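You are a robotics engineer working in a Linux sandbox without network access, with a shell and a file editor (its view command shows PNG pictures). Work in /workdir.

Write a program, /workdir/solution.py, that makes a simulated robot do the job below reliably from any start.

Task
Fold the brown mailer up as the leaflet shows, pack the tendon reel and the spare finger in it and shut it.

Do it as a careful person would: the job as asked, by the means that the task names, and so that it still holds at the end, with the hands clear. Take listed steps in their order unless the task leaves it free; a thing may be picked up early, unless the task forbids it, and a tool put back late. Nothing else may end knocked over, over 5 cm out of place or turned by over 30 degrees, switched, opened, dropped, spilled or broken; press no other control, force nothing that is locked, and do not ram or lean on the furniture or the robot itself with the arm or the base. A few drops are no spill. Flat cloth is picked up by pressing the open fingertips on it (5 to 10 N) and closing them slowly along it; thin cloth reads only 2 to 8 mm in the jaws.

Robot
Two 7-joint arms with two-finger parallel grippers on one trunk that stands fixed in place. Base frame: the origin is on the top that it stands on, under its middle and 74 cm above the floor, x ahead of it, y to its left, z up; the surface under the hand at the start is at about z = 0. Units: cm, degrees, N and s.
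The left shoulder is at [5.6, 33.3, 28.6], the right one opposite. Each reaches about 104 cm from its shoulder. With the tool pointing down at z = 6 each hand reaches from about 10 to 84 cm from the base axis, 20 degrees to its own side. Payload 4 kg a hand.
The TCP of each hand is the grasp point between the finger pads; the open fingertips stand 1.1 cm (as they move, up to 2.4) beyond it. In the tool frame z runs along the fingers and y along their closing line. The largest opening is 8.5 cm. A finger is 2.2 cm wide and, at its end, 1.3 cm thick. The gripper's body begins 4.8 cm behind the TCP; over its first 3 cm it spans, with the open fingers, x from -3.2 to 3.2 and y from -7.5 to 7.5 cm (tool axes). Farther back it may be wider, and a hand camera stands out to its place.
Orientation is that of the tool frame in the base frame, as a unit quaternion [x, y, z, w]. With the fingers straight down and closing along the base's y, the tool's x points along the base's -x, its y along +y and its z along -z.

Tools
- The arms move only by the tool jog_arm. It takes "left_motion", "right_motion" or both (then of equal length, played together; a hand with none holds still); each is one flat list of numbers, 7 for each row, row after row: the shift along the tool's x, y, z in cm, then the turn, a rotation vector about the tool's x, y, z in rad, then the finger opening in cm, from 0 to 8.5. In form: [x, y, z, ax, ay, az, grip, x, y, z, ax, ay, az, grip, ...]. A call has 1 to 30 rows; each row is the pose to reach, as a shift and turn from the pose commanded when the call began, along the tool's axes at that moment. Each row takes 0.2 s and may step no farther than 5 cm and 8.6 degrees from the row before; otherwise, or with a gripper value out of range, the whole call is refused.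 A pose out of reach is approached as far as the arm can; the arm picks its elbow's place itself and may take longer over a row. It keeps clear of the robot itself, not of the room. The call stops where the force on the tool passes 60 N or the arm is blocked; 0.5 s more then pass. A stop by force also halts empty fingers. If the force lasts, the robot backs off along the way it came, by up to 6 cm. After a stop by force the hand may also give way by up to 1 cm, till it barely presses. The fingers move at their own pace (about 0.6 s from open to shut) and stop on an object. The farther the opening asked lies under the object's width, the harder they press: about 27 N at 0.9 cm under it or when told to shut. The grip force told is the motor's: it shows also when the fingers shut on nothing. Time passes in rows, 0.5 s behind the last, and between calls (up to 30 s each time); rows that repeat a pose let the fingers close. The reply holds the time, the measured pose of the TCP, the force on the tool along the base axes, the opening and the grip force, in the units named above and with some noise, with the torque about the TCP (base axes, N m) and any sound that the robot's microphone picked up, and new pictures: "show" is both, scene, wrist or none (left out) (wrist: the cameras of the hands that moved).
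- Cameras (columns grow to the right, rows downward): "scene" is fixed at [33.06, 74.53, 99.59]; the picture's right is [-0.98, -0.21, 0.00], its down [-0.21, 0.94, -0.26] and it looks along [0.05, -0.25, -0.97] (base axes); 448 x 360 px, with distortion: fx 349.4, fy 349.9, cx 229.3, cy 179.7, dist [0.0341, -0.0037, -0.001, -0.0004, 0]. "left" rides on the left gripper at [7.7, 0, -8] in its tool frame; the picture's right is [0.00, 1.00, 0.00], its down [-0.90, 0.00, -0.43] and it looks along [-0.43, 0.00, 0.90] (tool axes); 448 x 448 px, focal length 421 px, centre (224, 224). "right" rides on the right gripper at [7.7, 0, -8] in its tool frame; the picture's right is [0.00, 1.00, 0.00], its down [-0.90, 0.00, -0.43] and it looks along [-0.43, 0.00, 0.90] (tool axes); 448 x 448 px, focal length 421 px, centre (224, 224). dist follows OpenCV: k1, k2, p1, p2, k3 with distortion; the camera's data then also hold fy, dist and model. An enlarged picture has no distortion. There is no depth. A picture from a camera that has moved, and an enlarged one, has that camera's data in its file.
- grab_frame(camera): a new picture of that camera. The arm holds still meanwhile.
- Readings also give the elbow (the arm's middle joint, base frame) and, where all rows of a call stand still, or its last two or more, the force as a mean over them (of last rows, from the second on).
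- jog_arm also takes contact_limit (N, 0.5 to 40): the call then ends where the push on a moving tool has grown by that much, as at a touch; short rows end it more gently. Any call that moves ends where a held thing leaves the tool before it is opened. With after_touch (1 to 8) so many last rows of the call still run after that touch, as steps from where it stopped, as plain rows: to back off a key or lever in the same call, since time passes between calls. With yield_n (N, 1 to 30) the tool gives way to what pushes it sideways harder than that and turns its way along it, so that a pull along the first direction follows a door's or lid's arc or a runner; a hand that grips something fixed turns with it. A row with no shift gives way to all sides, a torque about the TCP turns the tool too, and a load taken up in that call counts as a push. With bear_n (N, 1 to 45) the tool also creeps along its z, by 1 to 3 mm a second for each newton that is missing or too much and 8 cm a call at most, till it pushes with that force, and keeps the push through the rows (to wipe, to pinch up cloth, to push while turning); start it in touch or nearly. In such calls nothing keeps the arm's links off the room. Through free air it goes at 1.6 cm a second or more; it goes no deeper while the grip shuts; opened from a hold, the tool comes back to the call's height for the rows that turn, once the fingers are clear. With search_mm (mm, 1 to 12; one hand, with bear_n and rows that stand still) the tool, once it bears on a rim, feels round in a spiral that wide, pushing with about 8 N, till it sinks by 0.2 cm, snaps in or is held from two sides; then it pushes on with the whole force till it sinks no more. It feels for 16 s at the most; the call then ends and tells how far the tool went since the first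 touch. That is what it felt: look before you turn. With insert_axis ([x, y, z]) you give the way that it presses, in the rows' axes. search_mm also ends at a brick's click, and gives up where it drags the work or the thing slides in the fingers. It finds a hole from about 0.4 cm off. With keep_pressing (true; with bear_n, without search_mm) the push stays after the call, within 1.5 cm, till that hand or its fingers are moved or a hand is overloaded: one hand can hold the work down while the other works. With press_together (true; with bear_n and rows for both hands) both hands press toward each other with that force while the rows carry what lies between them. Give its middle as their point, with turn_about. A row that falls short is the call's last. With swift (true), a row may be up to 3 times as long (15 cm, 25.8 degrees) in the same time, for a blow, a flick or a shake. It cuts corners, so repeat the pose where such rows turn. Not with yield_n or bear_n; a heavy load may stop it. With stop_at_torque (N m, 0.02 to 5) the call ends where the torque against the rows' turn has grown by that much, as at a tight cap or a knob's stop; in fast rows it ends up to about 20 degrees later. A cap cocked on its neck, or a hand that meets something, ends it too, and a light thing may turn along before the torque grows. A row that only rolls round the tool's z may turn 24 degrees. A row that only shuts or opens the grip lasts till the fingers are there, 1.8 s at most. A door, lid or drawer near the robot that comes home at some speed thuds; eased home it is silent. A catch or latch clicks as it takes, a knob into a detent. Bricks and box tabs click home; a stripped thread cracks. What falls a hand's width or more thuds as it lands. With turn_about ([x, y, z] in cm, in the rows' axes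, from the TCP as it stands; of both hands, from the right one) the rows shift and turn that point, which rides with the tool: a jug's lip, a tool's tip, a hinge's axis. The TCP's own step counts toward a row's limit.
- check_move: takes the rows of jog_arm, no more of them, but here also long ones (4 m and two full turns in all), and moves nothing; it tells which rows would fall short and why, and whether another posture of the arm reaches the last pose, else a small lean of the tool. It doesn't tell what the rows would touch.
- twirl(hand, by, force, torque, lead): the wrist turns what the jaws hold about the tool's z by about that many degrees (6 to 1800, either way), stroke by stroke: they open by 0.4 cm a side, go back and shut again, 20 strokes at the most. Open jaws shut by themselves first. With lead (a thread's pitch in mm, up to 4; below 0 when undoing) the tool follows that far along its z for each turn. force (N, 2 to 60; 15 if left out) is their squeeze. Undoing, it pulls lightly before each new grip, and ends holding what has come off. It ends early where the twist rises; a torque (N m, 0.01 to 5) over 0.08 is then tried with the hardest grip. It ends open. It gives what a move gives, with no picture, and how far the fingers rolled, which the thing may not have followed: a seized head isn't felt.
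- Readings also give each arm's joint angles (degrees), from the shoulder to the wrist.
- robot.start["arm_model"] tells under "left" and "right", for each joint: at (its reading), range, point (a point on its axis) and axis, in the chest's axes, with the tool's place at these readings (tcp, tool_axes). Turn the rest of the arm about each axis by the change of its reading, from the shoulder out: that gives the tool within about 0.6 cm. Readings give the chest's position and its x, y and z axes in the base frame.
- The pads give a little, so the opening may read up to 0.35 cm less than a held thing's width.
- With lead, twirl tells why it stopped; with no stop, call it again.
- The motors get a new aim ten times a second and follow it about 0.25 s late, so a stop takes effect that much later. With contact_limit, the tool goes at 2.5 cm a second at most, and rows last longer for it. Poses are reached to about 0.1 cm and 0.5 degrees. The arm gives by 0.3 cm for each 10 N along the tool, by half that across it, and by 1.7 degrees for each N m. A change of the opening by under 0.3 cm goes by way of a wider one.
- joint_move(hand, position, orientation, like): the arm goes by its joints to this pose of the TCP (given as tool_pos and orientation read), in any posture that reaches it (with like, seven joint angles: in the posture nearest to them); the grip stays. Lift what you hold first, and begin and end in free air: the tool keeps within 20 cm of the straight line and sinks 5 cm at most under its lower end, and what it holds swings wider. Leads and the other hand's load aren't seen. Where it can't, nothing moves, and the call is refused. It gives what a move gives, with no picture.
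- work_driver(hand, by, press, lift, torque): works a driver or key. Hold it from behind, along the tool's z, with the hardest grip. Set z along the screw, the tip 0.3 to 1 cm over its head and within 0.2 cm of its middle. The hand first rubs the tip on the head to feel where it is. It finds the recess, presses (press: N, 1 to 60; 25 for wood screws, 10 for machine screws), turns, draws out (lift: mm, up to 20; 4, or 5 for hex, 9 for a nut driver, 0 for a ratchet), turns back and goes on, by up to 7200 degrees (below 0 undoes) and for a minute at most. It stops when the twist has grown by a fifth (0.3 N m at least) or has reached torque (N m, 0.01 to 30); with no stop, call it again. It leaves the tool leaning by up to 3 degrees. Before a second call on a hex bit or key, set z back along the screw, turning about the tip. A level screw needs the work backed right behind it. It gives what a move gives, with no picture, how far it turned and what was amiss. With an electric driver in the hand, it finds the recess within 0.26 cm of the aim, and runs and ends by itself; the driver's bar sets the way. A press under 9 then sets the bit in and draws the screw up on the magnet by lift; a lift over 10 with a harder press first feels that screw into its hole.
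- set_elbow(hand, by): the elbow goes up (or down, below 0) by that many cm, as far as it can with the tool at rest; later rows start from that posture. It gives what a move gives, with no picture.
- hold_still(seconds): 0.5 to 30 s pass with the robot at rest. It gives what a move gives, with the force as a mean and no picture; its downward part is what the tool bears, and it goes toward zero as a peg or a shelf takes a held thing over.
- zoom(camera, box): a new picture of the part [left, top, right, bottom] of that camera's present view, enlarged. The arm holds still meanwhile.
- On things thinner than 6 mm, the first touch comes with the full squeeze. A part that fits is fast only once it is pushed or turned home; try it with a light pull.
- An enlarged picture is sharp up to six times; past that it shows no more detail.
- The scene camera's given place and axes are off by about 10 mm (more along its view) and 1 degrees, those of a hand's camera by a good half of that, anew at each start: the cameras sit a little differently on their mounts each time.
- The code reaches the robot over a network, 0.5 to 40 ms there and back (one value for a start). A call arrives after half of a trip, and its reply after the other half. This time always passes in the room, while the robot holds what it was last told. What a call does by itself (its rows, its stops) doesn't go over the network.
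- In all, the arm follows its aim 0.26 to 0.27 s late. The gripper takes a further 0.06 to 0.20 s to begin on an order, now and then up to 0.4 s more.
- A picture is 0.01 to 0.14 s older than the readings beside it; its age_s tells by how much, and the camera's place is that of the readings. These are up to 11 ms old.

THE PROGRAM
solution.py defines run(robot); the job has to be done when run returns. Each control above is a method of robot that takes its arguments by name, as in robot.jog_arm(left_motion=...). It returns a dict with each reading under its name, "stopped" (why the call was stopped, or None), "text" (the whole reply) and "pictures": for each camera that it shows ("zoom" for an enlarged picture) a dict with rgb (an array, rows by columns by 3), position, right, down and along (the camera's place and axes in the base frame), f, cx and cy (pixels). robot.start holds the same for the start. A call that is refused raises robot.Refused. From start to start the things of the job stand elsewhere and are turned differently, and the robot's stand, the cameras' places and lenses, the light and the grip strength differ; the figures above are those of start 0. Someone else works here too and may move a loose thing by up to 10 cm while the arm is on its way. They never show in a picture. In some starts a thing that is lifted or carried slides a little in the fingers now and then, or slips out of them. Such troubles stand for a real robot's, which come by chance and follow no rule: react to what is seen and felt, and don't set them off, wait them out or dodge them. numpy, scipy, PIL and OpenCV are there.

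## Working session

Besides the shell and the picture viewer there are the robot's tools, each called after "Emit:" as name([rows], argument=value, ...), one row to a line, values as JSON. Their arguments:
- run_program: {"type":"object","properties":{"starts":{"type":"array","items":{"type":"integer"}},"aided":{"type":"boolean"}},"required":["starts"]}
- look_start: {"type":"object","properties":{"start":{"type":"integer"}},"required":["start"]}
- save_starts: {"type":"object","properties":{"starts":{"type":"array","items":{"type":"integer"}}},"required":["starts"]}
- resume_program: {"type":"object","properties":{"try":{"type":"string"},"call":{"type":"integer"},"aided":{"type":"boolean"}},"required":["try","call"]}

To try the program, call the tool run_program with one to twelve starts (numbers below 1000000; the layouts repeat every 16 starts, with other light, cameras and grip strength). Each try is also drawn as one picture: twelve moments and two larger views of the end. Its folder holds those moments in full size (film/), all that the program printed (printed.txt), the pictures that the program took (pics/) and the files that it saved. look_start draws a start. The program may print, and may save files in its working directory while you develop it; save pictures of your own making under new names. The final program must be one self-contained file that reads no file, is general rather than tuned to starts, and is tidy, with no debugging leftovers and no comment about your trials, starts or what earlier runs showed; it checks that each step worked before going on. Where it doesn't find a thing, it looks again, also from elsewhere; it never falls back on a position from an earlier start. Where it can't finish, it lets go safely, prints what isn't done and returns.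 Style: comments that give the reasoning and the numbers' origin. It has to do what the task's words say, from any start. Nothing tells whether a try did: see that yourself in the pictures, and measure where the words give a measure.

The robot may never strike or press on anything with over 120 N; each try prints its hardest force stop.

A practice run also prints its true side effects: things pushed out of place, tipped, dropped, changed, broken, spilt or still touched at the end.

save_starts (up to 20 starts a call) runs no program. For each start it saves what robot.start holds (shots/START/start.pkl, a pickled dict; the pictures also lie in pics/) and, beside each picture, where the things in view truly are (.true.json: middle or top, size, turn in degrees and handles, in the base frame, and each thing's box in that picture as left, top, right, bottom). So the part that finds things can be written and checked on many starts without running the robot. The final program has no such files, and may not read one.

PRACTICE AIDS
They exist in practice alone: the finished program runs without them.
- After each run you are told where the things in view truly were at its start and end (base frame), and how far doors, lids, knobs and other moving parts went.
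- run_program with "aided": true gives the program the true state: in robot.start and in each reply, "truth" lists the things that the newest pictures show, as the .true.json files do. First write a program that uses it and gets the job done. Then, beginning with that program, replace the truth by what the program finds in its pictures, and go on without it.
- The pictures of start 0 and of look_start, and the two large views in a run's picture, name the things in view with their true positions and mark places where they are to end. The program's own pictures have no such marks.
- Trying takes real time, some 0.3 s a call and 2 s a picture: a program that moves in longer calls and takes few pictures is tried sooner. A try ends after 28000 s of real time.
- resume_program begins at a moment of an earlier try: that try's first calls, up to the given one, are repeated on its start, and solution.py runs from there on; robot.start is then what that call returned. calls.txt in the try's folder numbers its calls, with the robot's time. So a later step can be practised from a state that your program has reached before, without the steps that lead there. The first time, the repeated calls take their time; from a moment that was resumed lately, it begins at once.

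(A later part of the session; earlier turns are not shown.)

```bash
cd /workdir && ls && wc -l src/*.py && ls dev && ls runs | tail -5
```

```text
__pycache__
build
dev
geo.py
lg
mk
mocks
ortho.py
pics
rs
runs
sheet
shots
solution.py
src
start0
t.py
tab.py
v
   305 src/a_core.py
   678 src/b_strokes.py
   431 src/c_plan.py
   156 src/d_arms.py
   443 src/e_views.py
   277 src/f_looking.py
   579 src/g_job.py
  2869 total
aid.py
diag.py
draw.py
e1.py
e2.py
e3.py
e4.py
e5.py
e6.py
ed.py
elb.py
floors.pkl
gm.py
kin.py
lay.py
lib0.py
log.py
m1.py
m2.py
m3.py
m4.py
m5.py
m6.py
m7.py
m8.py
mock.py
off.py
old_g_job.py
opt_ear.py
prof.py
rec.py
rect.py
sol_070.py
sol_071.py
sol_074.py
sol_076.py
st.py
state.py
surv.py
tables.py
tr.py
vlib.py
vtest.py
x1.py
x2.py
x3.py
x4.py
x5.py
x6.py
x7.py
077_start47
077_start50
077_start53
077_start55
077_start57
```

```bash
cd /workdir && cat src/b_strokes.py
```

```text
# ---------------------------------------------------------------------------- holds
# The blank weighs a quarter of a newton, so the second hand has to hold it for every bend.
# Two fingertips set apart keep it from pivoting.

Hold = namedtuple('Hold', 'kind side pose hover')


def backed_off(pose, by):
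    return pose._replace(p=pose.p - pose.R[:, 2] * by)


def swivelled(pose, pivot, turn):
    return Pose(pivot + turn @ (pose.p - pivot), turn @ pose.R, pose.grip)


def press(kind, side, spot, yaw, lean, grip):
    """Both fingertips on a spot of the card; the tool leans about the line through them."""
    R = upright(yaw)
    R = leaned(R, R[:, 0], lean)
    tip = np.array(spot, float) + Z * PAD_X * abs(np.sin(np.radians(lean)))
    pose = Pose(tip - R[:, 2] * tip_z(grip), R, grip)
    return Hold(kind, side, pose, pose._replace(p=pose.p + Z * 2.5 - R[:, 2] * 2.5))


ERECT = {'back wall': 85, 'front wall': 88, 'lid': -43}     # how the box stands once its sides are locked


def on_lid_end(folds, x, camera, depth, grip=0):
    """The jaws round the tuck flap, in line with it, so deep from its free edge."""
    R = leaned(upright(camera), Y, 90 - folds['back wall'] - folds['lid'] - folds.get('tuck flap', 0))
    return Pose(on_panel('tuck flap', (x, 21.15 + TUCK - depth), folds) - R[:, 2] * tip_z(0), R, grip)


def _holds():
    holds = []
    leans = (-38, -20, 0, 20, 35)
    # One tip on the base, behind the reach of the overbent front wall, yet far enough from the
    # back crease that lifting the wall (3 N) cannot prise the base up.
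    for x, angle, turn, lean in itertools.product((-6.5, 0, 6.5), range(0, 181, 30), (-90, 90), leans):
        spot = np.array([x, 2.0, CARD]) + rot(Z, angle) @ X * 3.5
        if abs(spot[0]) <= 6.6:
            holds.append(press('base', None, spot, angle + turn, lean, 6.3))
    for side, s in SIGN.items():
        for yaw, lean in itertools.product(range(0, 360, 30), leans):
            grip = 5 + 1.8 * np.cos(np.radians(yaw)) ** 2        # the flap is wider than it is long
            holds.append(press('flap', side, (17.7 * s, 0, CARD), yaw, lean, grip))
        for yaw, lean in itertools.product((0, 180), (0, 15, 30, 45)):
            R = leaned(upright(yaw), s * X, lean)
            for x in (2.5, 4, 5.5):                               # beside the thumb notch
                pose = Pose(np.array([x * s, -HALF_Y, 3.0]) - R[:, 2] * tip_z(0), R, 0)
                holds.append(Hold('pinch', side, pose, backed_off(Pose(pose.p - Y * 1.0, R, 5.6), 7)))
        # On top of a finished side: the tips lie across its outer edge and leave the wing room to pass.
        # Leaned further, they would squeeze the box out sideways.
        for yaw, lean, y in itertools.product((0, 180), (15, 22), (0.5, -1)):
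            R = leaned(upright(yaw), s * X, lean)
            slope = R[:, 0] * np.sign(R[0, 0]) * s
            tip = np.array([(HALF_X + CARD / 2) * s, y, HEIGHT + CARD]) + slope * (PAD_X - 0.7)
            pose = Pose(tip - R[:, 2] * tip_z(5.5), R, 5.5)
            holds.append(Hold('rim', side, pose, pose._replace(p=pose.p + Z * 1.5 + s * X * 2.5)))
    for x, camera in itertools.product((-2.5, 0, 2.5), (0, 180)):  # deep enough to hold the lid itself
        holds.append(Hold('lid', None, on_lid_end(ERECT, x, camera, 6.6), on_lid_end(ERECT, x, camera, -0.4, OPEN)))
    return holds


HOLDS = _holds()


# ---------------------------------------------------------------------------- strokes
# A crease gives elastically up to 13 degrees, yields at 1 N cm for each cm of its length, and
# when let go keeps 0.56 of the largest bend.  So a flap that is to stand near 90 degrees is
# bent to about 145.  A stroke is a list of (pose of the tool, fold angles meanwhile).

KEEPS = 0.5
TIP_CORNERS = np.array([(i * x, j * y, z) for i in (1, -1) for j in (1, -1)
                        for x, y, z in ((PAD_X, PAD_Y, 2.4), (0.8, 1.4, 1.85))])


def low_corner(R, out, grip=0):
    """From the TCP to the lowest point of the fingertips' side that faces against `out`."""
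    across = int(np.argmax(abs(out @ R[:, :2])))
    half = np.array([PAD_X, grip / 2 + PAD_Y])
    corner = -half * np.sign(R[2, :2].round(3))
    corner[across] = -half[across] * np.sign(out @ R[:, across])
    return R @ np.append(corner, tip_z(grip))


def pushing(name, flat, folds, R):
    """The shut fingers just touching the outer face of a panel at a point of it."""
    normal = -placement(name, folds)[0][:, 2]
    corners = TIP_CORNERS @ R.T
    height = corners @ normal
    weights = np.exp((height.min() - height) / 0.35)             # hands over smoothly between corners
    offset = weights @ corners / weights.sum()
    return Pose(on_panel(name, flat, folds, 0) - offset + normal * (offset @ normal - height.min()), R, 0)


# A flat flap is started by friction on its free edge.  Long flaps bow under that push; `top` is
# the shape that the first lift ends in, `rest` what the creases keep of it, and `ride` how far
# above the fingertip the edge then lies.
Lift = namedtuple('Lift', 'panel out reach push top rest ride')
LIFTS = {'front wall': Lift('front wall', -Y, HALF_Y + HEIGHT, 12, {'front wall': 40}, {'front wall': 17}, 1.5),
         'back wall': Lift('tuck flap', Y, HALF_Y + HEIGHT + LID + TUCK, 4.5,
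                           {'back wall': 8, 'lid': 37, 'tuck flap': 8}, {'back wall': 0, 'lid': 10, 'tuck flap': 1}, 2.4)}
SHOVEL = 28                               # with the pads' friction angle of 31 degrees, the push may be anywhere from level to steep


def swung(lift, folds, inward=0.):
    """From a flat flap's free edge to a point of its outer face, `inward` from that edge."""
    name, reach = lift.panel, lift.reach - inward
    while PANELS[name].crease > reach:
        name = PANELS[name].parent
    return on_panel(name, lift.out[:2] * reach, folds, 0) - lift.out * lift.reach


def first_lift(lift, touching, folds):
    """The poses that start a flat flap: over the table beside its edge, on it, at the edge, and up."""
    beside = touching.p + lift.out * 1.3
    return [(touching._replace(p=p), folds) for p in (beside + Z * 3.5, beside, touching.p, touching.p + swung(lift, lift.top))]


def is_begun(lift, folds):
    """Whether the free edge is high enough to ride on the finger without a first lift."""
    return swung(lift, {**folds, 'base': 0})[2] > lift.ride + 0.7


def wall_stroke(name, folds, x, camera, sideways, forward):
    """Raise the front or the back wall by its free edge and overbend it.

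    A fingertip pressed against the edge takes it along an arc by friction.  Once the flap is
    steep, the tip pushes its face.  The back wall is led by the far end of the lid.  That end
    only stays pressed to the finger while the lid's crease keeps yielding, so its arc spirals in.
    A level push would bend the lid alone: until the wall is well up, the finger leans back like a shovel.
    """
    lift, front = LIFTS[name], name == 'front wall'
    furthest, prebent = 143 if front else 122, max(folds.get('lid', 0) - 14, 0)
    rest = {**folds, **({name: 74} if front else {name: 56, 'lid': 20 + round(prebent / 2)})}

    def touching(forward):
        R = leaned(leaned(upright(camera), X, sideways), -lift.out, forward)
        return Pose(lift.out * lift.reach + X * x - low_corner(R, lift.out), R, 0)

    def bowed(angle):
        if front:
            return {name: angle}
        return {name: angle, 'lid': np.interp(angle, [0, 9, 25, 45, 65, 100], [10, 29, 36, 40, 40, 34]) + prebent * ramp(angle, 130, 30),
                'tuck flap': np.interp(angle, [0, 9, 50, 70], [1, 6, 6, 2])}

    def at(shape, preload=0., rising=True):
        slope = sum(shape.values())
        lean = np.interp(slope, [15, 38, 80, 125], [forward, -SHOVEL, -SHOVEL, 0]) * rising if not front else forward
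        pose, steep = touching(lean), ramp(slope, 80 + lean, 95 + lean)
        p = pose.p + swung(lift, shape, preload * (1 - steep) + lift.ride * steep) + pose.R[:, 2] * lift.ride * (1 - steep)
        return pose._replace(p=p + Z * 0.2 * steep), {**folds, **shape}

    begun = is_begun(lift, folds)
    first = {part: folds.get(part, 0) for part in lift.rest} if begun else lift.rest
    shapes = map(bowed, np.arange(20, furthest, 7) if front else [1.5, 3, 5, 7, *np.arange(9, furthest, 5)])
    shapes = itertools.dropwhile(lambda shape: swung(lift, shape)[2] < swung(lift, first)[2], shapes)
    path = [at(first, -3.5)] * 4 if begun else first_lift(lift, touching(forward), folds)
    path += [at(first, -1.0)] * 3 + [at(first)]
    path += [at(shape, 0.1 * ramp(shape[name], 65, 40)) for shape in shapes] + [at(bowed(furthest))] * 5
    for angle in np.arange(furthest - 8, 61 if front else 33, -8):
        pose, shape = at(bowed(angle), rising=False)
        path.append((pose, shape if angle > rest[name] else rest))
    return path + [(pose._replace(p=pose.p + lift.out + Z * 5), rest)]


def upright_stroke(folds, side, camera, bite):
    """Set the back wall upright and the lid leaning back, out of the hands' way.

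    A leaning wall holds its ears too high for the sides to roll over them.  The jaws use the lid
    as a push rod on the wall.  They take it aslant at a corner, where the palm passes the tuck
    flap and the tips get well beyond its crease; `bite` is the hand's slant and the tips' place.
    """
    slant, x, y = bite
    R = leaned(upright(camera), X * SIGN[side], slant)
    rest = {**folds, 'back wall': 88, 'lid': -43, 'left back ear': -46, 'right back ear': -46}

    def at(wall, lid, grip=0, further=0.):
        now = {**folds, 'back wall': wall, 'lid': lid}
        along = leaned(R, Y, 90 - wall - lid)
        return Pose(on_panel('lid', (x * SIGN[side], y), now) + along[:, 2] * (further - tip_z(0)), along, grip), now

    # A low wall is drawn up first.  The lid's crease is bent on meanwhile: its moment does the
    # work, where a mere pull would lift the base.
    first = folds['back wall'], folds['lid']
    knots = [(first[0] + 11, first[1] + 11), (60, first[1] + 14), (78, 2)] if first[0] < 48 else [(70, 2)]
    knots = np.array([knot for knot in (*knots, (90, -18), (150, -60)) if knot[0] > first[0] + 8])
    path = [at(*first, OPEN, further) for further in (-8, -5, -2.5, 0)] + [at(*first, grip) for grip in (6, 4, 2, 0, 0, 0, 0)]
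    path += [at(wall, np.interp(wall, [first[0], *knots[:, 0]], [first[1], *knots[:, 1]])) for wall in range(first[0] + 5, 147, 5)]
    path += [at(*state) for state in ((150, -60), (165, -75), (150, -66), (138, -60), (126, -54), (114, -48), (106, -45))]
    path += [at(106, -45, grip) for grip in (2, 4, 6, OPEN, OPEN)]
    return path + [(at(106, -45, OPEN, further)[0], rest) for further in (-4, -8)]


EAR_KNOTS = (-46, -15, 20, 70, 166)


def ear_stroke(name, folds, yaw, leans):
    """Push an ear round its upright crease with the shut fingers, almost flat against its wall.

    It then rests square.  One that stuck out would ride up the rising side and lay its wall back.
    `leans` lists the hand's turn and its lean (outwards, away from the box) at EAR_KNOTS.
    """
    out, back = PANELS[name].out, 'back' in name
    away, furthest, rest = (Y if back else -Y), 166, 88

    def at(angle, pressing=True):
        late = ramp(angle, 0, 70)                                 # by then the knuckles have to clear the walls
        flat = (out[0] * (EAR_X + 4.2 - 1.0 * late), away[1] * (HALF_Y + 3.3 + 0.8 * late))
        now = {**folds, name: angle}
        if pressing and back:                                     # the free wall gives under the push
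            now['back wall'] += np.cos(np.radians(angle)) * (6 if angle < 90 else 14)
        turn, outwards, further = (np.interp(angle, EAR_KNOTS, part) for part in np.transpose(leans))
        lean = out * outwards + away * further
        R = leaned(upright((yaw + turn) * out[0]), lean + 1e-9, norm(lean))
        return pushing(name, flat, now, R), {**now, name: angle if pressing else max(angle, rest)}

    start = min(folds.get(name, 0), 0)
    panel = placement(name, {**folds, name: start})[0]
    behind = at(start, False)[0]
    behind = behind._replace(p=behind.p - panel[:, 2] * 1.3)
    easing = [at(angle, False) for angle in range(furthest - 14, rest - 20, -14)]
    return ([(behind._replace(p=behind.p + panel @ out * 3 + out + Z), folds), (behind, folds)]
            + [at(angle) for angle in [*range(start, 30, 7), *range(35, furthest, 11)] + [furthest] * 5]
            + easing + [(backed_off(easing[-1][0], 5), easing[-1][1])])


def square_stroke(folds, side, camera, lean):
    """Folding the back ears lays their wall back.  A fingertip on top of one draws it square again."""
    name, R = f'{side} back ear', leaned(upright(camera), X * SIGN[side], lean)

    def at(share, up=0.):
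        now = {**folds, **{part: folds[part] + share * (angle - folds[part]) for part, angle in (('back wall', 93), (name, 95))}}
        corner = on_panel(name, (SIGN[side] * (EAR_X + 2.3), 10.9), now)
        return Pose(corner - Y * 0.5 * share + Z * up - R[:, 2] * tip_z(0), R, 0), now

    path = [at(0, 4), at(0, 1)] + [at(share) for share in np.linspace(0, 1, 9)] + [at(1, 1.2)]
    return path + [(at(1, 4)[0], {**folds, 'back wall': 89, name: 88})]


SIDE_PARTS = ('outer wall', 'wall top', 'inner wall', 'front ear', 'back ear')


def side_folds(side, folds, raised, rolled):
    """The outer wall pushes the ears in as it rises.  Of the double crease, the first one yields first."""
    ears = {f'{side} {end} ear': max(folds[f'{side} {end} ear'], raised) for end in ('front', 'back')}
    inner = max(min(0.4 * rolled, 14), rolled - 90)
    return {**folds, **ears, f'{side} outer wall': raised, f'{side} wall top': rolled - inner, f'{side} inner wall': inner}


STANDS = 78                               # an outer wall stays above this angle only if its tab holds it


def locked(folds):
    """The angles of the sides that stand, and of the ears inside them."""
    return {f'{side} {part}': 90 for side in SIGN for part in SIDE_PARTS if folds.get(f'{side} outer wall', 0) > STANDS}


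def astride(R, out, x, y, height, grip):
    """The jaws closing along `out`, with the outer finger's pad at x and the tips at a height."""
    low = low_corner(R, out, grip)
    return Pose(out * (x - grip / 2) + Y * (y - low[1]) + Z * (height - low[2]), R, grip)


def side_point(side, folds, inward=0.):
    """Distance from the middle and height of a point on an inner wall's outer face."""
    point = on_panel(f'{side} inner wall', (SIGN[side] * (SIDE_END - inward), 0), folds, 0)
    return point[0] * SIGN[side], point[2]


SIDE_TILT = 3.5                           # lifts a flat side's edge 1.8 cm off the table


def side_stroke(side, folds, y, camera, lean):
    """Raise a side's outer wall, while the holder tilts the card so that a finger gets below its edge.

    The double crease above the wall is only half as strong as its own, so a push on the free edge
    raises the inner wall instead.  That serves as a handle: the jaws shut on it and pull it up.
< truncated lines 281-415 >
... [at(angle) for angle in [*range(6, furthest, 6)] + [furthest] * 4 + [*range(furthest - 7, rest, -7)]]
    return path + [at(rest, grip) for grip in (2, 4, 6, 6)] + [at(rest, 6, -3)]


def shut_stroke(folds, x, camera, sideways):
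    """Bring the lid over with one fingertip while the other keeps the tuck flap bent.

    The flap's edge only clears the front wall when it is bent to 106 degrees, more than it keeps
    by itself.  Lid and flap form a roof, and the half open jaws come down on its two slopes.
    """
    loose, first = folds['tuck flap'], folds['back wall'] + folds['lid'] - 90

    def at(tilt, tuck, lean, behind=1.2, grip=OPEN):
        """The lid leans forward by `tilt`, the hand back by `lean`; the rear tip is so far `behind` the ridge."""
        wall = np.interp(tilt, [first, -25], [folds['back wall'], 91])
        now = {**folds, 'back wall': wall, 'lid': 90 + tilt - wall, 'tuck flap': tuck}
        R = leaned(leaned(upright(camera), X, sideways), Y, lean)
        corner = R @ [-PAD_X * np.sign(round(R[2, 0], 3)), np.sign(R[1, 1]) * grip / 2, tip_z(grip)]
        return Pose(on_panel('lid', (x, 21.15 - behind), now, 0) - corner, R, grip), now

    def roof(tilt, tuck, lean, down):
        """The front tip is so far down the flap; the rule of sines gives the rest."""
        front, rear, ridge = np.sin(np.radians([tilt + tuck - 90 + lean, 90 - tilt - lean, tuck]))
        return at(tilt, tuck, lean, down * front / rear, down * ridge / rear + 0.1)

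    knots = np.array([(24, loose, 32, 3.6), (32, 62, 18, 3.6), (39, 76, 8, 3.6), (45, 90, 0, 3.6), (49, 104, 0, 3.6),
                      (52, 121, 0, 3.4), (58, 120, 0, 2.9), (64, 113, 0, 2.35), (70, 104, 0, 1.8)])
    if first < 22:
        start = at(first, loose, 46)[0]
        start = start._replace(p=start.p + Y * 1.5 - Z)
        path = [(backed_off(start, 7), folds), (start, folds)]
        path += [at(tilt, loose, np.interp(tilt, [first, 22], [46, 38])) for tilt in range(first, 22, 7)]
        path += [at(22, loose, 38, grip=grip) for grip in (7, 5.5, 4.7, 4.7)]
    else:
        # Half shut already, the lid would give before the flap.  Sliding up the flap, the front tip holds it back.
        tilt = min(first - 3, 52)
        knots[:6] = np.linspace((tilt, loose, np.interp(tilt, [24, 45], [32, 0]), 4.2), knots[5], 6)
        start = roof(*knots[0])[0]
        path = [(backed_off(start, by), folds) for by in (7, 2)]
    path += [roof(*row) for a, b in zip(knots, knots[1:]) for row in np.linspace(a, b, 3, endpoint=False)]
    path += [at(tilt, 100, 0, 5.25, grip) for tilt, grip in ((70, 5.1), (72, 5.3), (74, 5.6), (76, 5.9), (77, 6.2), (78, 6.5), (79, 6.8), (80, 6.8))]
    path += [at(tilt, 90, 0, 5.25, 6.8) for tilt in (83, 86, 88, 90, 91, 91, 91, 91)]
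    return path + [(backed_off(path[-1][0], 5), path[-1][1])]


# ---------------------------------------------------------------------------- steps

def some(items, count):
    """So many items spread evenly over a list, with both of its ends."""
    return [items[k] for k in np.linspace(0, len(items) - 1, count).round().astype(int)]


def stacked(poses):
    return Pose(*(np.array(part, float) for part in zip(*poses)))


# What each kind of step is called, and the least angles that it has to leave for the next ones to work.
GOALS = {'wall': lambda name: (f'raise the {name}', {name: 57} if name == 'front wall' else {name: -10, 'lid': -20}),
         'upright': lambda name: ('set the back wall upright', {name: 78, 'lid': -70}),
         'ear': lambda name: (f'fold in the {name}', {name: 72}),
         'square': lambda name: (f'set the {name} square', {name: SQUARE}),
         'side': lambda side: (f'raise the {side} side', {f'{side} outer wall': 28}),
         'roll': lambda side: (f'roll in and lock the {side} side', {f'{side} outer wall': STANDS}),
         'seat': lambda side: (f'press the {side} tab home', {f'{side} outer wall': STANDS}),
         'pack': lambda item: (f'pack the {item.name}', {}),
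         'wing': lambda name: (f'bend the {name}', {name: 82}),
         'tuck': lambda name: (f'bend the {name}', {name: 35}),
         'shut': lambda name: ('shut the lid', {name: 82, 'tuck flap': 0})}
SQUARE = 86                               # a back wall that leans further holds its ears too high for a side's tab to reach its slot


def can_take_lid(folds):
    """The back wall and the lid share their bend; together they must be steep enough for the jaws."""
    return folds.get('back wall', 0) + folds.get('lid', 0) >= (38 if folds.get('back wall', 0) > 10 else 46)


class Step:
    """One bend, with all the strokes and holds that keep clear of the card and of each other."""

    def __init__(self, kind, subject, folds, touched, make, choices, may_hold):
        self.kind, self.subject, self.before = kind, subject, folds
        self.title, self.goal = GOALS[kind](subject)
        self.touched, self.make, self.choices, self.may_hold = touched, make, list(choices), may_hold
        self.after = self.bent = make(*self.choices[0])[-1][1]    # bent: by the stroke alone
        self.strokes, self.tried = None, []                       # tried: (hand, number of its stroke)
        self.stroked = False                                      # whether this try got as far as its stroke
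        self.barred = []                                          # sites where the hands found no way to it
        self.limit = dict.fromkeys(HANDS, 3.)                     # on the margin that a hand has with each stroke

    def outcomes(self, folds):
        """All the shapes that a try may have left."""
        if not self.stroked and self.kind != 'wall':
            return [folds]
        if self.kind in ('side', 'roll', 'seat'):
            sprung = itertools.product(range(1, 64, 4), range(1, 125, 8))
            return [side_folds(self.subject, folds, *state) for state in [*sprung, *[(90, 180)] * (self.kind != 'side')]]
        spans = {'back wall': range(1, 110, 4), 'lid': range(-65, 98 if self.kind == 'shut' else 68, 4), 'tuck flap': range(1, 110, 6)}
        angles = itertools.product(*(spans.get(name, range(-62, 130, 3)) for name in self.goal))
        shapes = [{**folds, **dict(zip(self.goal, these))} for these in angles]
        return [shape for shape in shapes if self.stroked or all(0 < shape[name] < folds.get(name, 0) + 20 for name in self.goal)]

    def is_done(self, seen):
        return (all(seen.get(name, 0) >= least for name, least in self.goal.items())
                and (self.kind != 'wall' or self.subject == 'front wall' or can_take_lid(seen)))

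    def again(self, seen):
        """The same step, from the shape that a try has left."""
        step = self.remake({**self.before, **{name: round(seen[name]) for name in self.touched if name in seen}})
        step.remake, step.after, step.tried, step.barred = self.remake, self.after, self.tried, self.barred
        return step

    def prepare(self):
        if self.strokes is not None:
            return self
        states = [folds for _, folds in self.make(*self.choices[0])]
        keys = sorted({0, 1, *some(range(2, len(states)), 22)})
        others = [name for name in PANELS if name not in self.touched]
        dots = {k: (raised_dots(states[k], self.touched), raised_dots(states[k], others)) for k in keys}
        self.strokes, room = [], []
        for choice in self.choices:
            stroke = [pose for pose, _ in self.make(*choice)]
            gap = min(hand_gap(stroke[0]._replace(p=p), dots[0][1]) for p in np.linspace(stroke[0].p, stroke[1].p, 4))
            for k in keys:
                # The links may graze the flap that is being pushed; it gives way.
                gap = min(gap, hand_gap(stroke[k], dots[k][0], slice(2, None)) + 0.6,
                          hand_gap(stroke[k], dots[k][1]), lowest_link(stroke[k]) - CARD)
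                if gap < 0.3:
                    break
            else:
                self.strokes.append(stroke)
                room.append(gap)
        if not room:
            self.strokes = None
            raise Trouble('no stroke keeps clear of the card as it stands')
        self.stroke_room = np.array(room)
        self.keys = stacked([stacked([stroke[0], *some(stroke[1:], 7)]) for stroke in self.strokes])

        if not self.may_hold:
            self.holds, self.apart, self.twist = [None], np.full((len(room), 1), 9.), np.zeros((len(room), 1))
            return self

        swept = np.concatenate([part for k in keys for part in dots[k]])
        self.holds, room = [], []
        for hold in filter(self.may_hold, HOLDS):
            gripped = {'pinch': ['front wall'], 'lid': ['lid', 'tuck flap'], 'rim': [f'{hold.side} {part}' for part in SIDE_PARTS]}.get(hold.kind, [])
            rest = np.concatenate([raised_dots(states[k], set(PANELS) - set(gripped)) for k in keys]) if gripped else swept
            opened = hold.pose._replace(grip=hold.hover.grip)
            gap = min(hand_gap(opened, np.concatenate(dots[0]), slice(2, None)), hand_gap(hold.pose, rest) + (0.5 if hold.kind == 'rim' else 0.2),
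                      hand_gap(hold.hover, np.concatenate(dots[0])), lowest_link(hold.pose) - CARD)
            if gap >= 0.3:
                self.holds.append(hold)
                room.append(gap)
        if not room:
            self.strokes = None
            raise Trouble('no hold keeps clear of the card as it stands')
        self.hold_room = np.array(room)
        self.hold_poses = stacked([hold.pose for hold in self.holds])
        self.hovers = stacked([hold.hover for hold in self.holds])
        holder = hand_balls(*self.hold_poses)[:, None]
        radii = BALLS[:, 3] + 1.0 * (BALLS[:, 2] < -20)           # the robot keeps its wrists further apart
        self.apart = np.array([balls_gap(hand_balls(*stacked(some(stroke, 16))), radii, holder, radii).min(1)
                               for stroke in self.strokes])
        waiting = hand_balls(*stacked([stroke[0] for stroke in self.strokes]))[:, None]
        self.apart = np.minimum(self.apart, balls_gap(waiting, radii, hand_balls(*self.hovers), radii))
        # A push that passes the holder at a distance twists the card under it; it slips near 130 N cm.
        self.twist = np.zeros_like(self.apart)
        if self.kind == 'wall':
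            tips = [poses.p + poses.R[..., 2] * 2 for poses in (stacked([stroke[2] for stroke in self.strokes]), self.hold_poses)]
            self.twist = abs(tips[0][:, None, 0] - tips[1][:, 0]) * LIFTS[self.subject].push
            self.apart = np.minimum(self.apart, (105 - self.twist) / 10)
        return self


def wall_step(name, folds):
    front = name == 'front wall'
    choices = itertools.product((-5.5, -2.6, 2.6, 5.5) if front else (-3.8, 3.8), (-90, 90), (0, -14, 14, -28, 28), (0, 10))
    touched = [name] if front else [name, 'lid', 'tuck flap']
    return Step('wall', name, folds, touched, lambda *choice: wall_stroke(name, folds, *choice), choices,
                lambda hold: hold.kind == ('base' if front else 'flap'))


def upright_step(folds):
    choices = itertools.product(SIGN, (0, 180), ((25, 6.0, 18.6), (14, 6.4, 19.3)))
    touched = ['back wall', 'lid', 'tuck flap', 'left lid wing', 'right lid wing']
    return Step('upright', 'back wall', folds, touched, lambda *choice: upright_stroke(folds, *choice), choices,
                lambda hold: hold.kind == 'flap')


def ear_step(side, end, folds):
    name = f'{side} {end} ear'
    if end == 'front':
        choices = [(yaw, [(0, *lean)] * 5) for yaw in range(0, 360, 30) for lean in itertools.product((0, 18, 34), (-15, 0, 15))]
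    else:
        choices = [(yaw, [(0, *first), (-10, 48, 5), (-33, 24 + last / 2, -5), (-58, 9 + last, -13), (turn, last, -20)])
                   for yaw in (-20, -8, 4, 160, 172, 184) for first in ((52, 6), (48, 15)) for last in (3, 17, 30) for turn in (-70, -88)]
    return Step('ear', name, folds, [name], lambda *choice: ear_stroke(name, folds, *choice), choices,
                lambda hold: hold.kind == 'pinch')


def square_step(folds):
    choices = itertools.product(SIGN, range(0, 360, 45), (0, 12, 24))
    return Step('square', 'back wall', folds, [f'{side} back ear' for side in SIGN],
                lambda *choice: square_stroke(folds, *choice), choices, lambda hold: hold.kind == 'pinch')


def side_step(side, kind, folds):
    touched = [f'{side} {part}' for part in SIDE_PARTS]
    if folds.get(f'{side} outer wall', 0) > STANDS:
        choices = itertools.product(range(0, 360, 90), (0, -15, 15, -30))
        return Step('seat', side, folds, touched, lambda *choice: seat_stroke(side, folds, *choice), choices, None)
    choices = itertools.product((-2.4, 2.4) if kind == 'side' else (-1.2, 0, 1.2), (-90, 90), (0, -12, 12, -24, -36))
    stroke = side_stroke if kind == 'side' else roll_stroke
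    return Step(kind, side, folds, touched, lambda *choice: stroke(side, folds, *choice), choices,
                lambda hold: hold.kind == 'pinch')


def pack_step(item, folds):
    choices = itertools.product((item.camera, item.camera + 180), (0, -15, 15, -30, 30))
    return Step('pack', item, folds, ['front wall'], lambda *choice: pack_stroke(item, folds, *choice), choices, None)


def wing_step(side, folds):
    name = f'{side} lid wing'
    choices = itertools.product(range(0, 360, 30), (25, 36, 47), (-10, 8, 26))
    return Step('wing', name, folds, [name], lambda *choice: wing_stroke(name, folds, *choice), choices,
                lambda hold: hold.kind == 'lid')


def tuck_step(folds):
    choices = itertools.product((-2.5, 0, 2.5), (0, 180))
    return Step('tuck', 'tuck flap', folds, ['tuck flap'], lambda *choice: tuck_stroke(folds, *choice), choices, None)


def shut_step(folds):
    choices = itertools.product((-2.5, 0, 2.5), (0, 180), (0, -10, 10, -20, 20))
    return Step('shut', 'lid', folds, ['lid', 'tuck flap', 'front wall'], lambda *choice: shut_stroke(folds, *choice),
                choices, lambda hold: hold.kind == 'rim')


def leaflet_steps():
    """The bends in the leaflet's order, with the packing as soon as the box stands."""
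    steps = []

    def add(make, *arguments):
        steps.append(make(*arguments, steps[-1].after if steps else {}))
        steps[-1].remake = functools.partial(make, *arguments)

    add(wall_step, 'front wall')
    add(wall_step, 'back wall')
    add(upright_step)
    steps[-1].after = {**steps[-1].after, 'front wall': 90}       # from here on it is held upright
    for side, end in itertools.product(SIGN, ('back', 'front')):
        add(ear_step, side, end)
    for side, kind in itertools.product(('right', 'left'), ('side', 'roll')):
        add(side_step, side, kind)
    steps[-1].after = {**steps[-1].after, **ERECT}
    for item in (REEL, FINGER):
        add(pack_step, item)
    for side in SIGN:
        add(wing_step, side)
    add(tuck_step)
    add(shut_step)
    return steps
```

```bash
cd /workdir && sed -n 280,416p src/b_strokes.py
```

```text
    raises the inner wall instead.  That serves as a handle: the jaws shut on it and pull it up.
    """
    out, R, grip = SIGN[side] * X, leaned(upright(camera), Y, lean), 6.8
    below = 1.2                                                   # the tip, under the edge

    def edge(raised, rolled):
        return side_point(side, side_folds(side, folds, raised, rolled))

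    def at(x, height, opening, raised, rolled):
        return astride(R, out, x, y, height, opening), side_folds(side, folds, raised, rolled)

    def lifting(rolled, away=0., up=0.):
        """At first the hand leans outwards, which keeps its inner finger above the outer wall."""
        x, z = edge(0, rolled)
        pose, now = at(x + away, z + up - below, grip, 0, rolled)
        return swivelled(pose, out * x + Z * z, rot(np.cross(Z, out), 18 * ramp(rolled, 40, 10))), now

    path = [lifting(0, 1.2, 5), lifting(0, 1.2), lifting(0)] + [lifting(rolled, -0.1) for rolled in range(2, 47, 4)]
    (x, z), (shut_x, shut_z) = edge(0, 46), edge(0, 90)
    centre, depth = shut_x - CARD / 2, shut_z - (z - below)
    for share in (0.2, 0.4, 0.6, 0.8, 1, 1, 1, 1):
        opening = grip * (1 - share)
        path.append(at((x - grip / 2) * (1 - share) + centre * share + opening / 2, z - below, opening, 0, 45 + 45 * share))
    for raised in [*range(6, 91, 6), 90, 90, 90]:
        x, z = edge(raised, 90 - raised)
        path.append(at(x - CARD / 2, z - depth, 0, raised, 90 - raised))
    path += [at(x + 0.8 * opening, z - depth, opening, 90 - 6 * opening, 6 * opening) for opening in (1.7, 3.4, 5.1, grip, grip)]
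    return path + [at(x + 0.8 * grip, z + 1.5, grip, 40, 36)]


def roll_stroke(side, folds, y, camera, lean):
    """Roll a raised side's inner wall over the ears and squeeze until its tab clicks home.

    One finger of the half open jaws leads the inner wall over.  By then the other one has come
    down outside the outer wall, and shutting the jaws finishes the fold.
    """
    out, R, grip = SIGN[side] * X, leaned(upright(camera), Y, lean), 4.6

    def leading(raised, rolled, away=0.):
        now = side_folds(side, folds, raised, rolled)
        x, z = side_point(side, now, 2.3)
        slope = np.radians(raised + rolled)
        shoulder = max(0.68 * np.sin(slope) + 0.55 * np.cos(slope), 0) / max(np.sin(slope), 0.5)
        return astride(R, out, x + shoulder + away + PAD_Y + grip, y, z, grip), now

    def squeezing(opening, height, slack, rolled):
        x = HALF_X + CARD / 2 + slack - max(0.84 - opening, 0) / 2
        return astride(R, out, x, y, height, opening), side_folds(side, folds, 90, rolled)

    def shoving(raised, tilt, opening, away=0.):
        """Leaned outwards, which lifts the inner finger, the outer one pushes the outer wall."""
        tip = on_panel(f'{side} outer wall', (SIGN[side] * (HALF_X + 5.2), y), {f'{side} outer wall': raised}, -0.2) + out * away
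        pose = astride(R, out, tip @ out, y, tip[2], opening)
        return swivelled(pose, tip, rot(np.cross(Z, out), tilt)), side_folds(side, folds, raised, bent)

    risen, bent = folds[f'{side} outer wall'], folds[f'{side} wall top'] + folds[f'{side} inner wall']
    if bent < 65:
        first = min(risen, 40), min(bent, 36)
        path = [leading(*first, 2)] + [leading(*state) for state in (
            *np.linspace(first, (40, 36), 3), (45, 38), (50, 40), (54, 44), (58, 49), (62, 55), (65, 62), (68, 69), (70, 76), (72, 83), (74, 90), (75, 97), (77, 103))]
        path += [squeezing(grip, 5.8, 1.2, 96), squeezing(grip, 5.4, 0.6, 100)]
    else:                                                         # rolled before: its inner wall offers no face to push on
        path = [shoving(risen, 32, 7.4, 1.2)] + [shoving(raised, 32, 7.4) for raised in np.linspace(risen, 90, 8)]
        path += [shoving(90, tilt, grip + tilt * 0.08) for tilt in (26, 20, 14, 7, 0)]
    path.insert(0, (backed_off(path[0][0], 4), path[0][1]))
    path += [squeezing(*row) for row in ((grip, 4.7, 0.3, 110), (grip, 4.0, 0.3, 119), (4.2, 3.4, 0.3, 128), (3.4, 3.0, 0.3, 140),
                                         (2.6, 3.0, 0.3, 150), (1.8, 3.0, 0.2, 162), (1.2, 3.0, 0.1, 172), (0.6, 3.0, 0, 180))]
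    # The tab rides on the base until it is over its slot.  The shut jaws slide down towards it and drag it in.
    bottom = 1.7 + abs(lean) / 40
    path += [squeezing(0, height, 0, 180) for height in (3.0, 3.0, *np.linspace(3.0, bottom, 9))]
    opened = squeezing(3.0, bottom + 0.2, 1.08, 180)
    return path + [opened] * 3 + [(backed_off(opened[0], 8), opened[1])]


def seat_stroke(side, folds, camera, lean):
    """Press on top of a side whose tab has caught on the edge of its slot without clicking home."""
    R = leaned(upright(camera), Y, lean)
    on_top = pushing(f'{side} wall top', (SIGN[side] * (HALF_X + HEIGHT + 0.3), 0), folds, R)
    return [(on_top._replace(p=on_top.p + Z * height), folds) for height in (4, 0.8, 0, 0.8, 4)]


# The reel goes to the back and the spare finger across the front, clear of where the wings and the
# tuck flap come down.  `camera` is the hand's heading there, `tips` their height above the item's underside.
Item = namedtuple('Item', 'name size place camera tips yaws')
REEL = Item('tendon reel', (5, 5, 1.7), (1.0, 1.6), 90, 0.35, range(0, 360, 20))
FINGER = Item('spare finger', (11.5, 1.8, 1.9), (0, -2.1), 0, 0.7, (0, 180))
SQUEEZE = 1.2                             # asked under an item's width: the full grip
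OVER_FLOOR = 1.8                          # from this high on, an item is lowered by feel


def grasp(item, camera, lean):
    """The hand round an item that lies at the origin, leaned about its closing line."""
    R, width = leaned(upright(camera), upright(camera)[:, 0], lean), item.size[1]
    pad = Z * (item.tips + PAD_X * abs(R[2, 0]) - 0.6 * R[2, 2])  # 0.6 up from the tips
    return Pose(pad - R[:, 2] * (tip_z(width) - 0.6), R, width)


def pack_stroke(item, folds, camera, lean):
    pose = grasp(item, camera, lean)
    return [(pose._replace(p=pose.p + (*item.place, height)), folds) for height in (10, 7.5, 4.5, OVER_FLOOR)]


def wing_stroke(name, folds, yaw, outward, forward):
    """Lift a wing's edge on the flank of the shut fingers, then lay it flat on the lid with their tip."""
    out, furthest, rest = PANELS[name].out, 175, 92
    R = leaned(leaned(upright(yaw), out, outward), -Y, forward)
    shaft = -R[:, 2] @ placement('lid', folds)[0]                 # towards the wrist, in the lid's axes
    flush = np.degrees(np.arctan2(shaft[2], shaft @ out))         # the wing's angle when it lies along the fingers

    def at(angle, pressing=True):
        now, level = {**folds, name: angle}, {**folds, name: max(angle, flush)}
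        edge = [on_panel(name, (out[0] * 13, 17.2), state) for state in (now, level)]
        pose = pushing(name, (out[0] * (13 - 1.6), 17.2 - 1.6 * shaft[1]), level, R)
        return pose._replace(p=pose.p + edge[0] - edge[1]), {**folds, name: angle if pressing else max(angle, rest)}

    below = at(-14)[0]
    easing = [at(angle, False) for angle in range(furthest - 15, rest - 20, -15)]
    return ([(below._replace(p=below.p + out * 3 + Z), folds), (below, folds)]
            + [at(angle) for angle in [*range(0, furthest, 10)] + [furthest] * 12]
            + easing + [(backed_off(easing[-1][0], 5), easing[-1][1])])


def tuck_stroke(folds, x, camera):
    """Take the tuck flap in the jaws and turn it up, no further than square.

    What it has left of its spring presses on the front wall and is what keeps the lid shut.
    No hold is needed: the leaning lid passes the moment on to the table.
    """
    furthest, rest = 100, 48

    def at(angle, grip=0, depth=3.):
        now = {**folds, 'tuck flap': angle}
        return on_lid_end(now, x, camera, depth, grip), now

    path = [at(0, OPEN, depth) for depth in (-3, 3)] + [at(0, grip) for grip in (6, 4, 2, 0, 0, 0, 0)]
    path += [at(angle) for angle in [*range(6, furthest, 6)] + [furthest] * 4 + [*range(furthest - 7, rest, -7)]]
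    return path + [at(rest, grip) for grip in (2, 4, 6, 6)] + [at(rest, 6, -3)]
```

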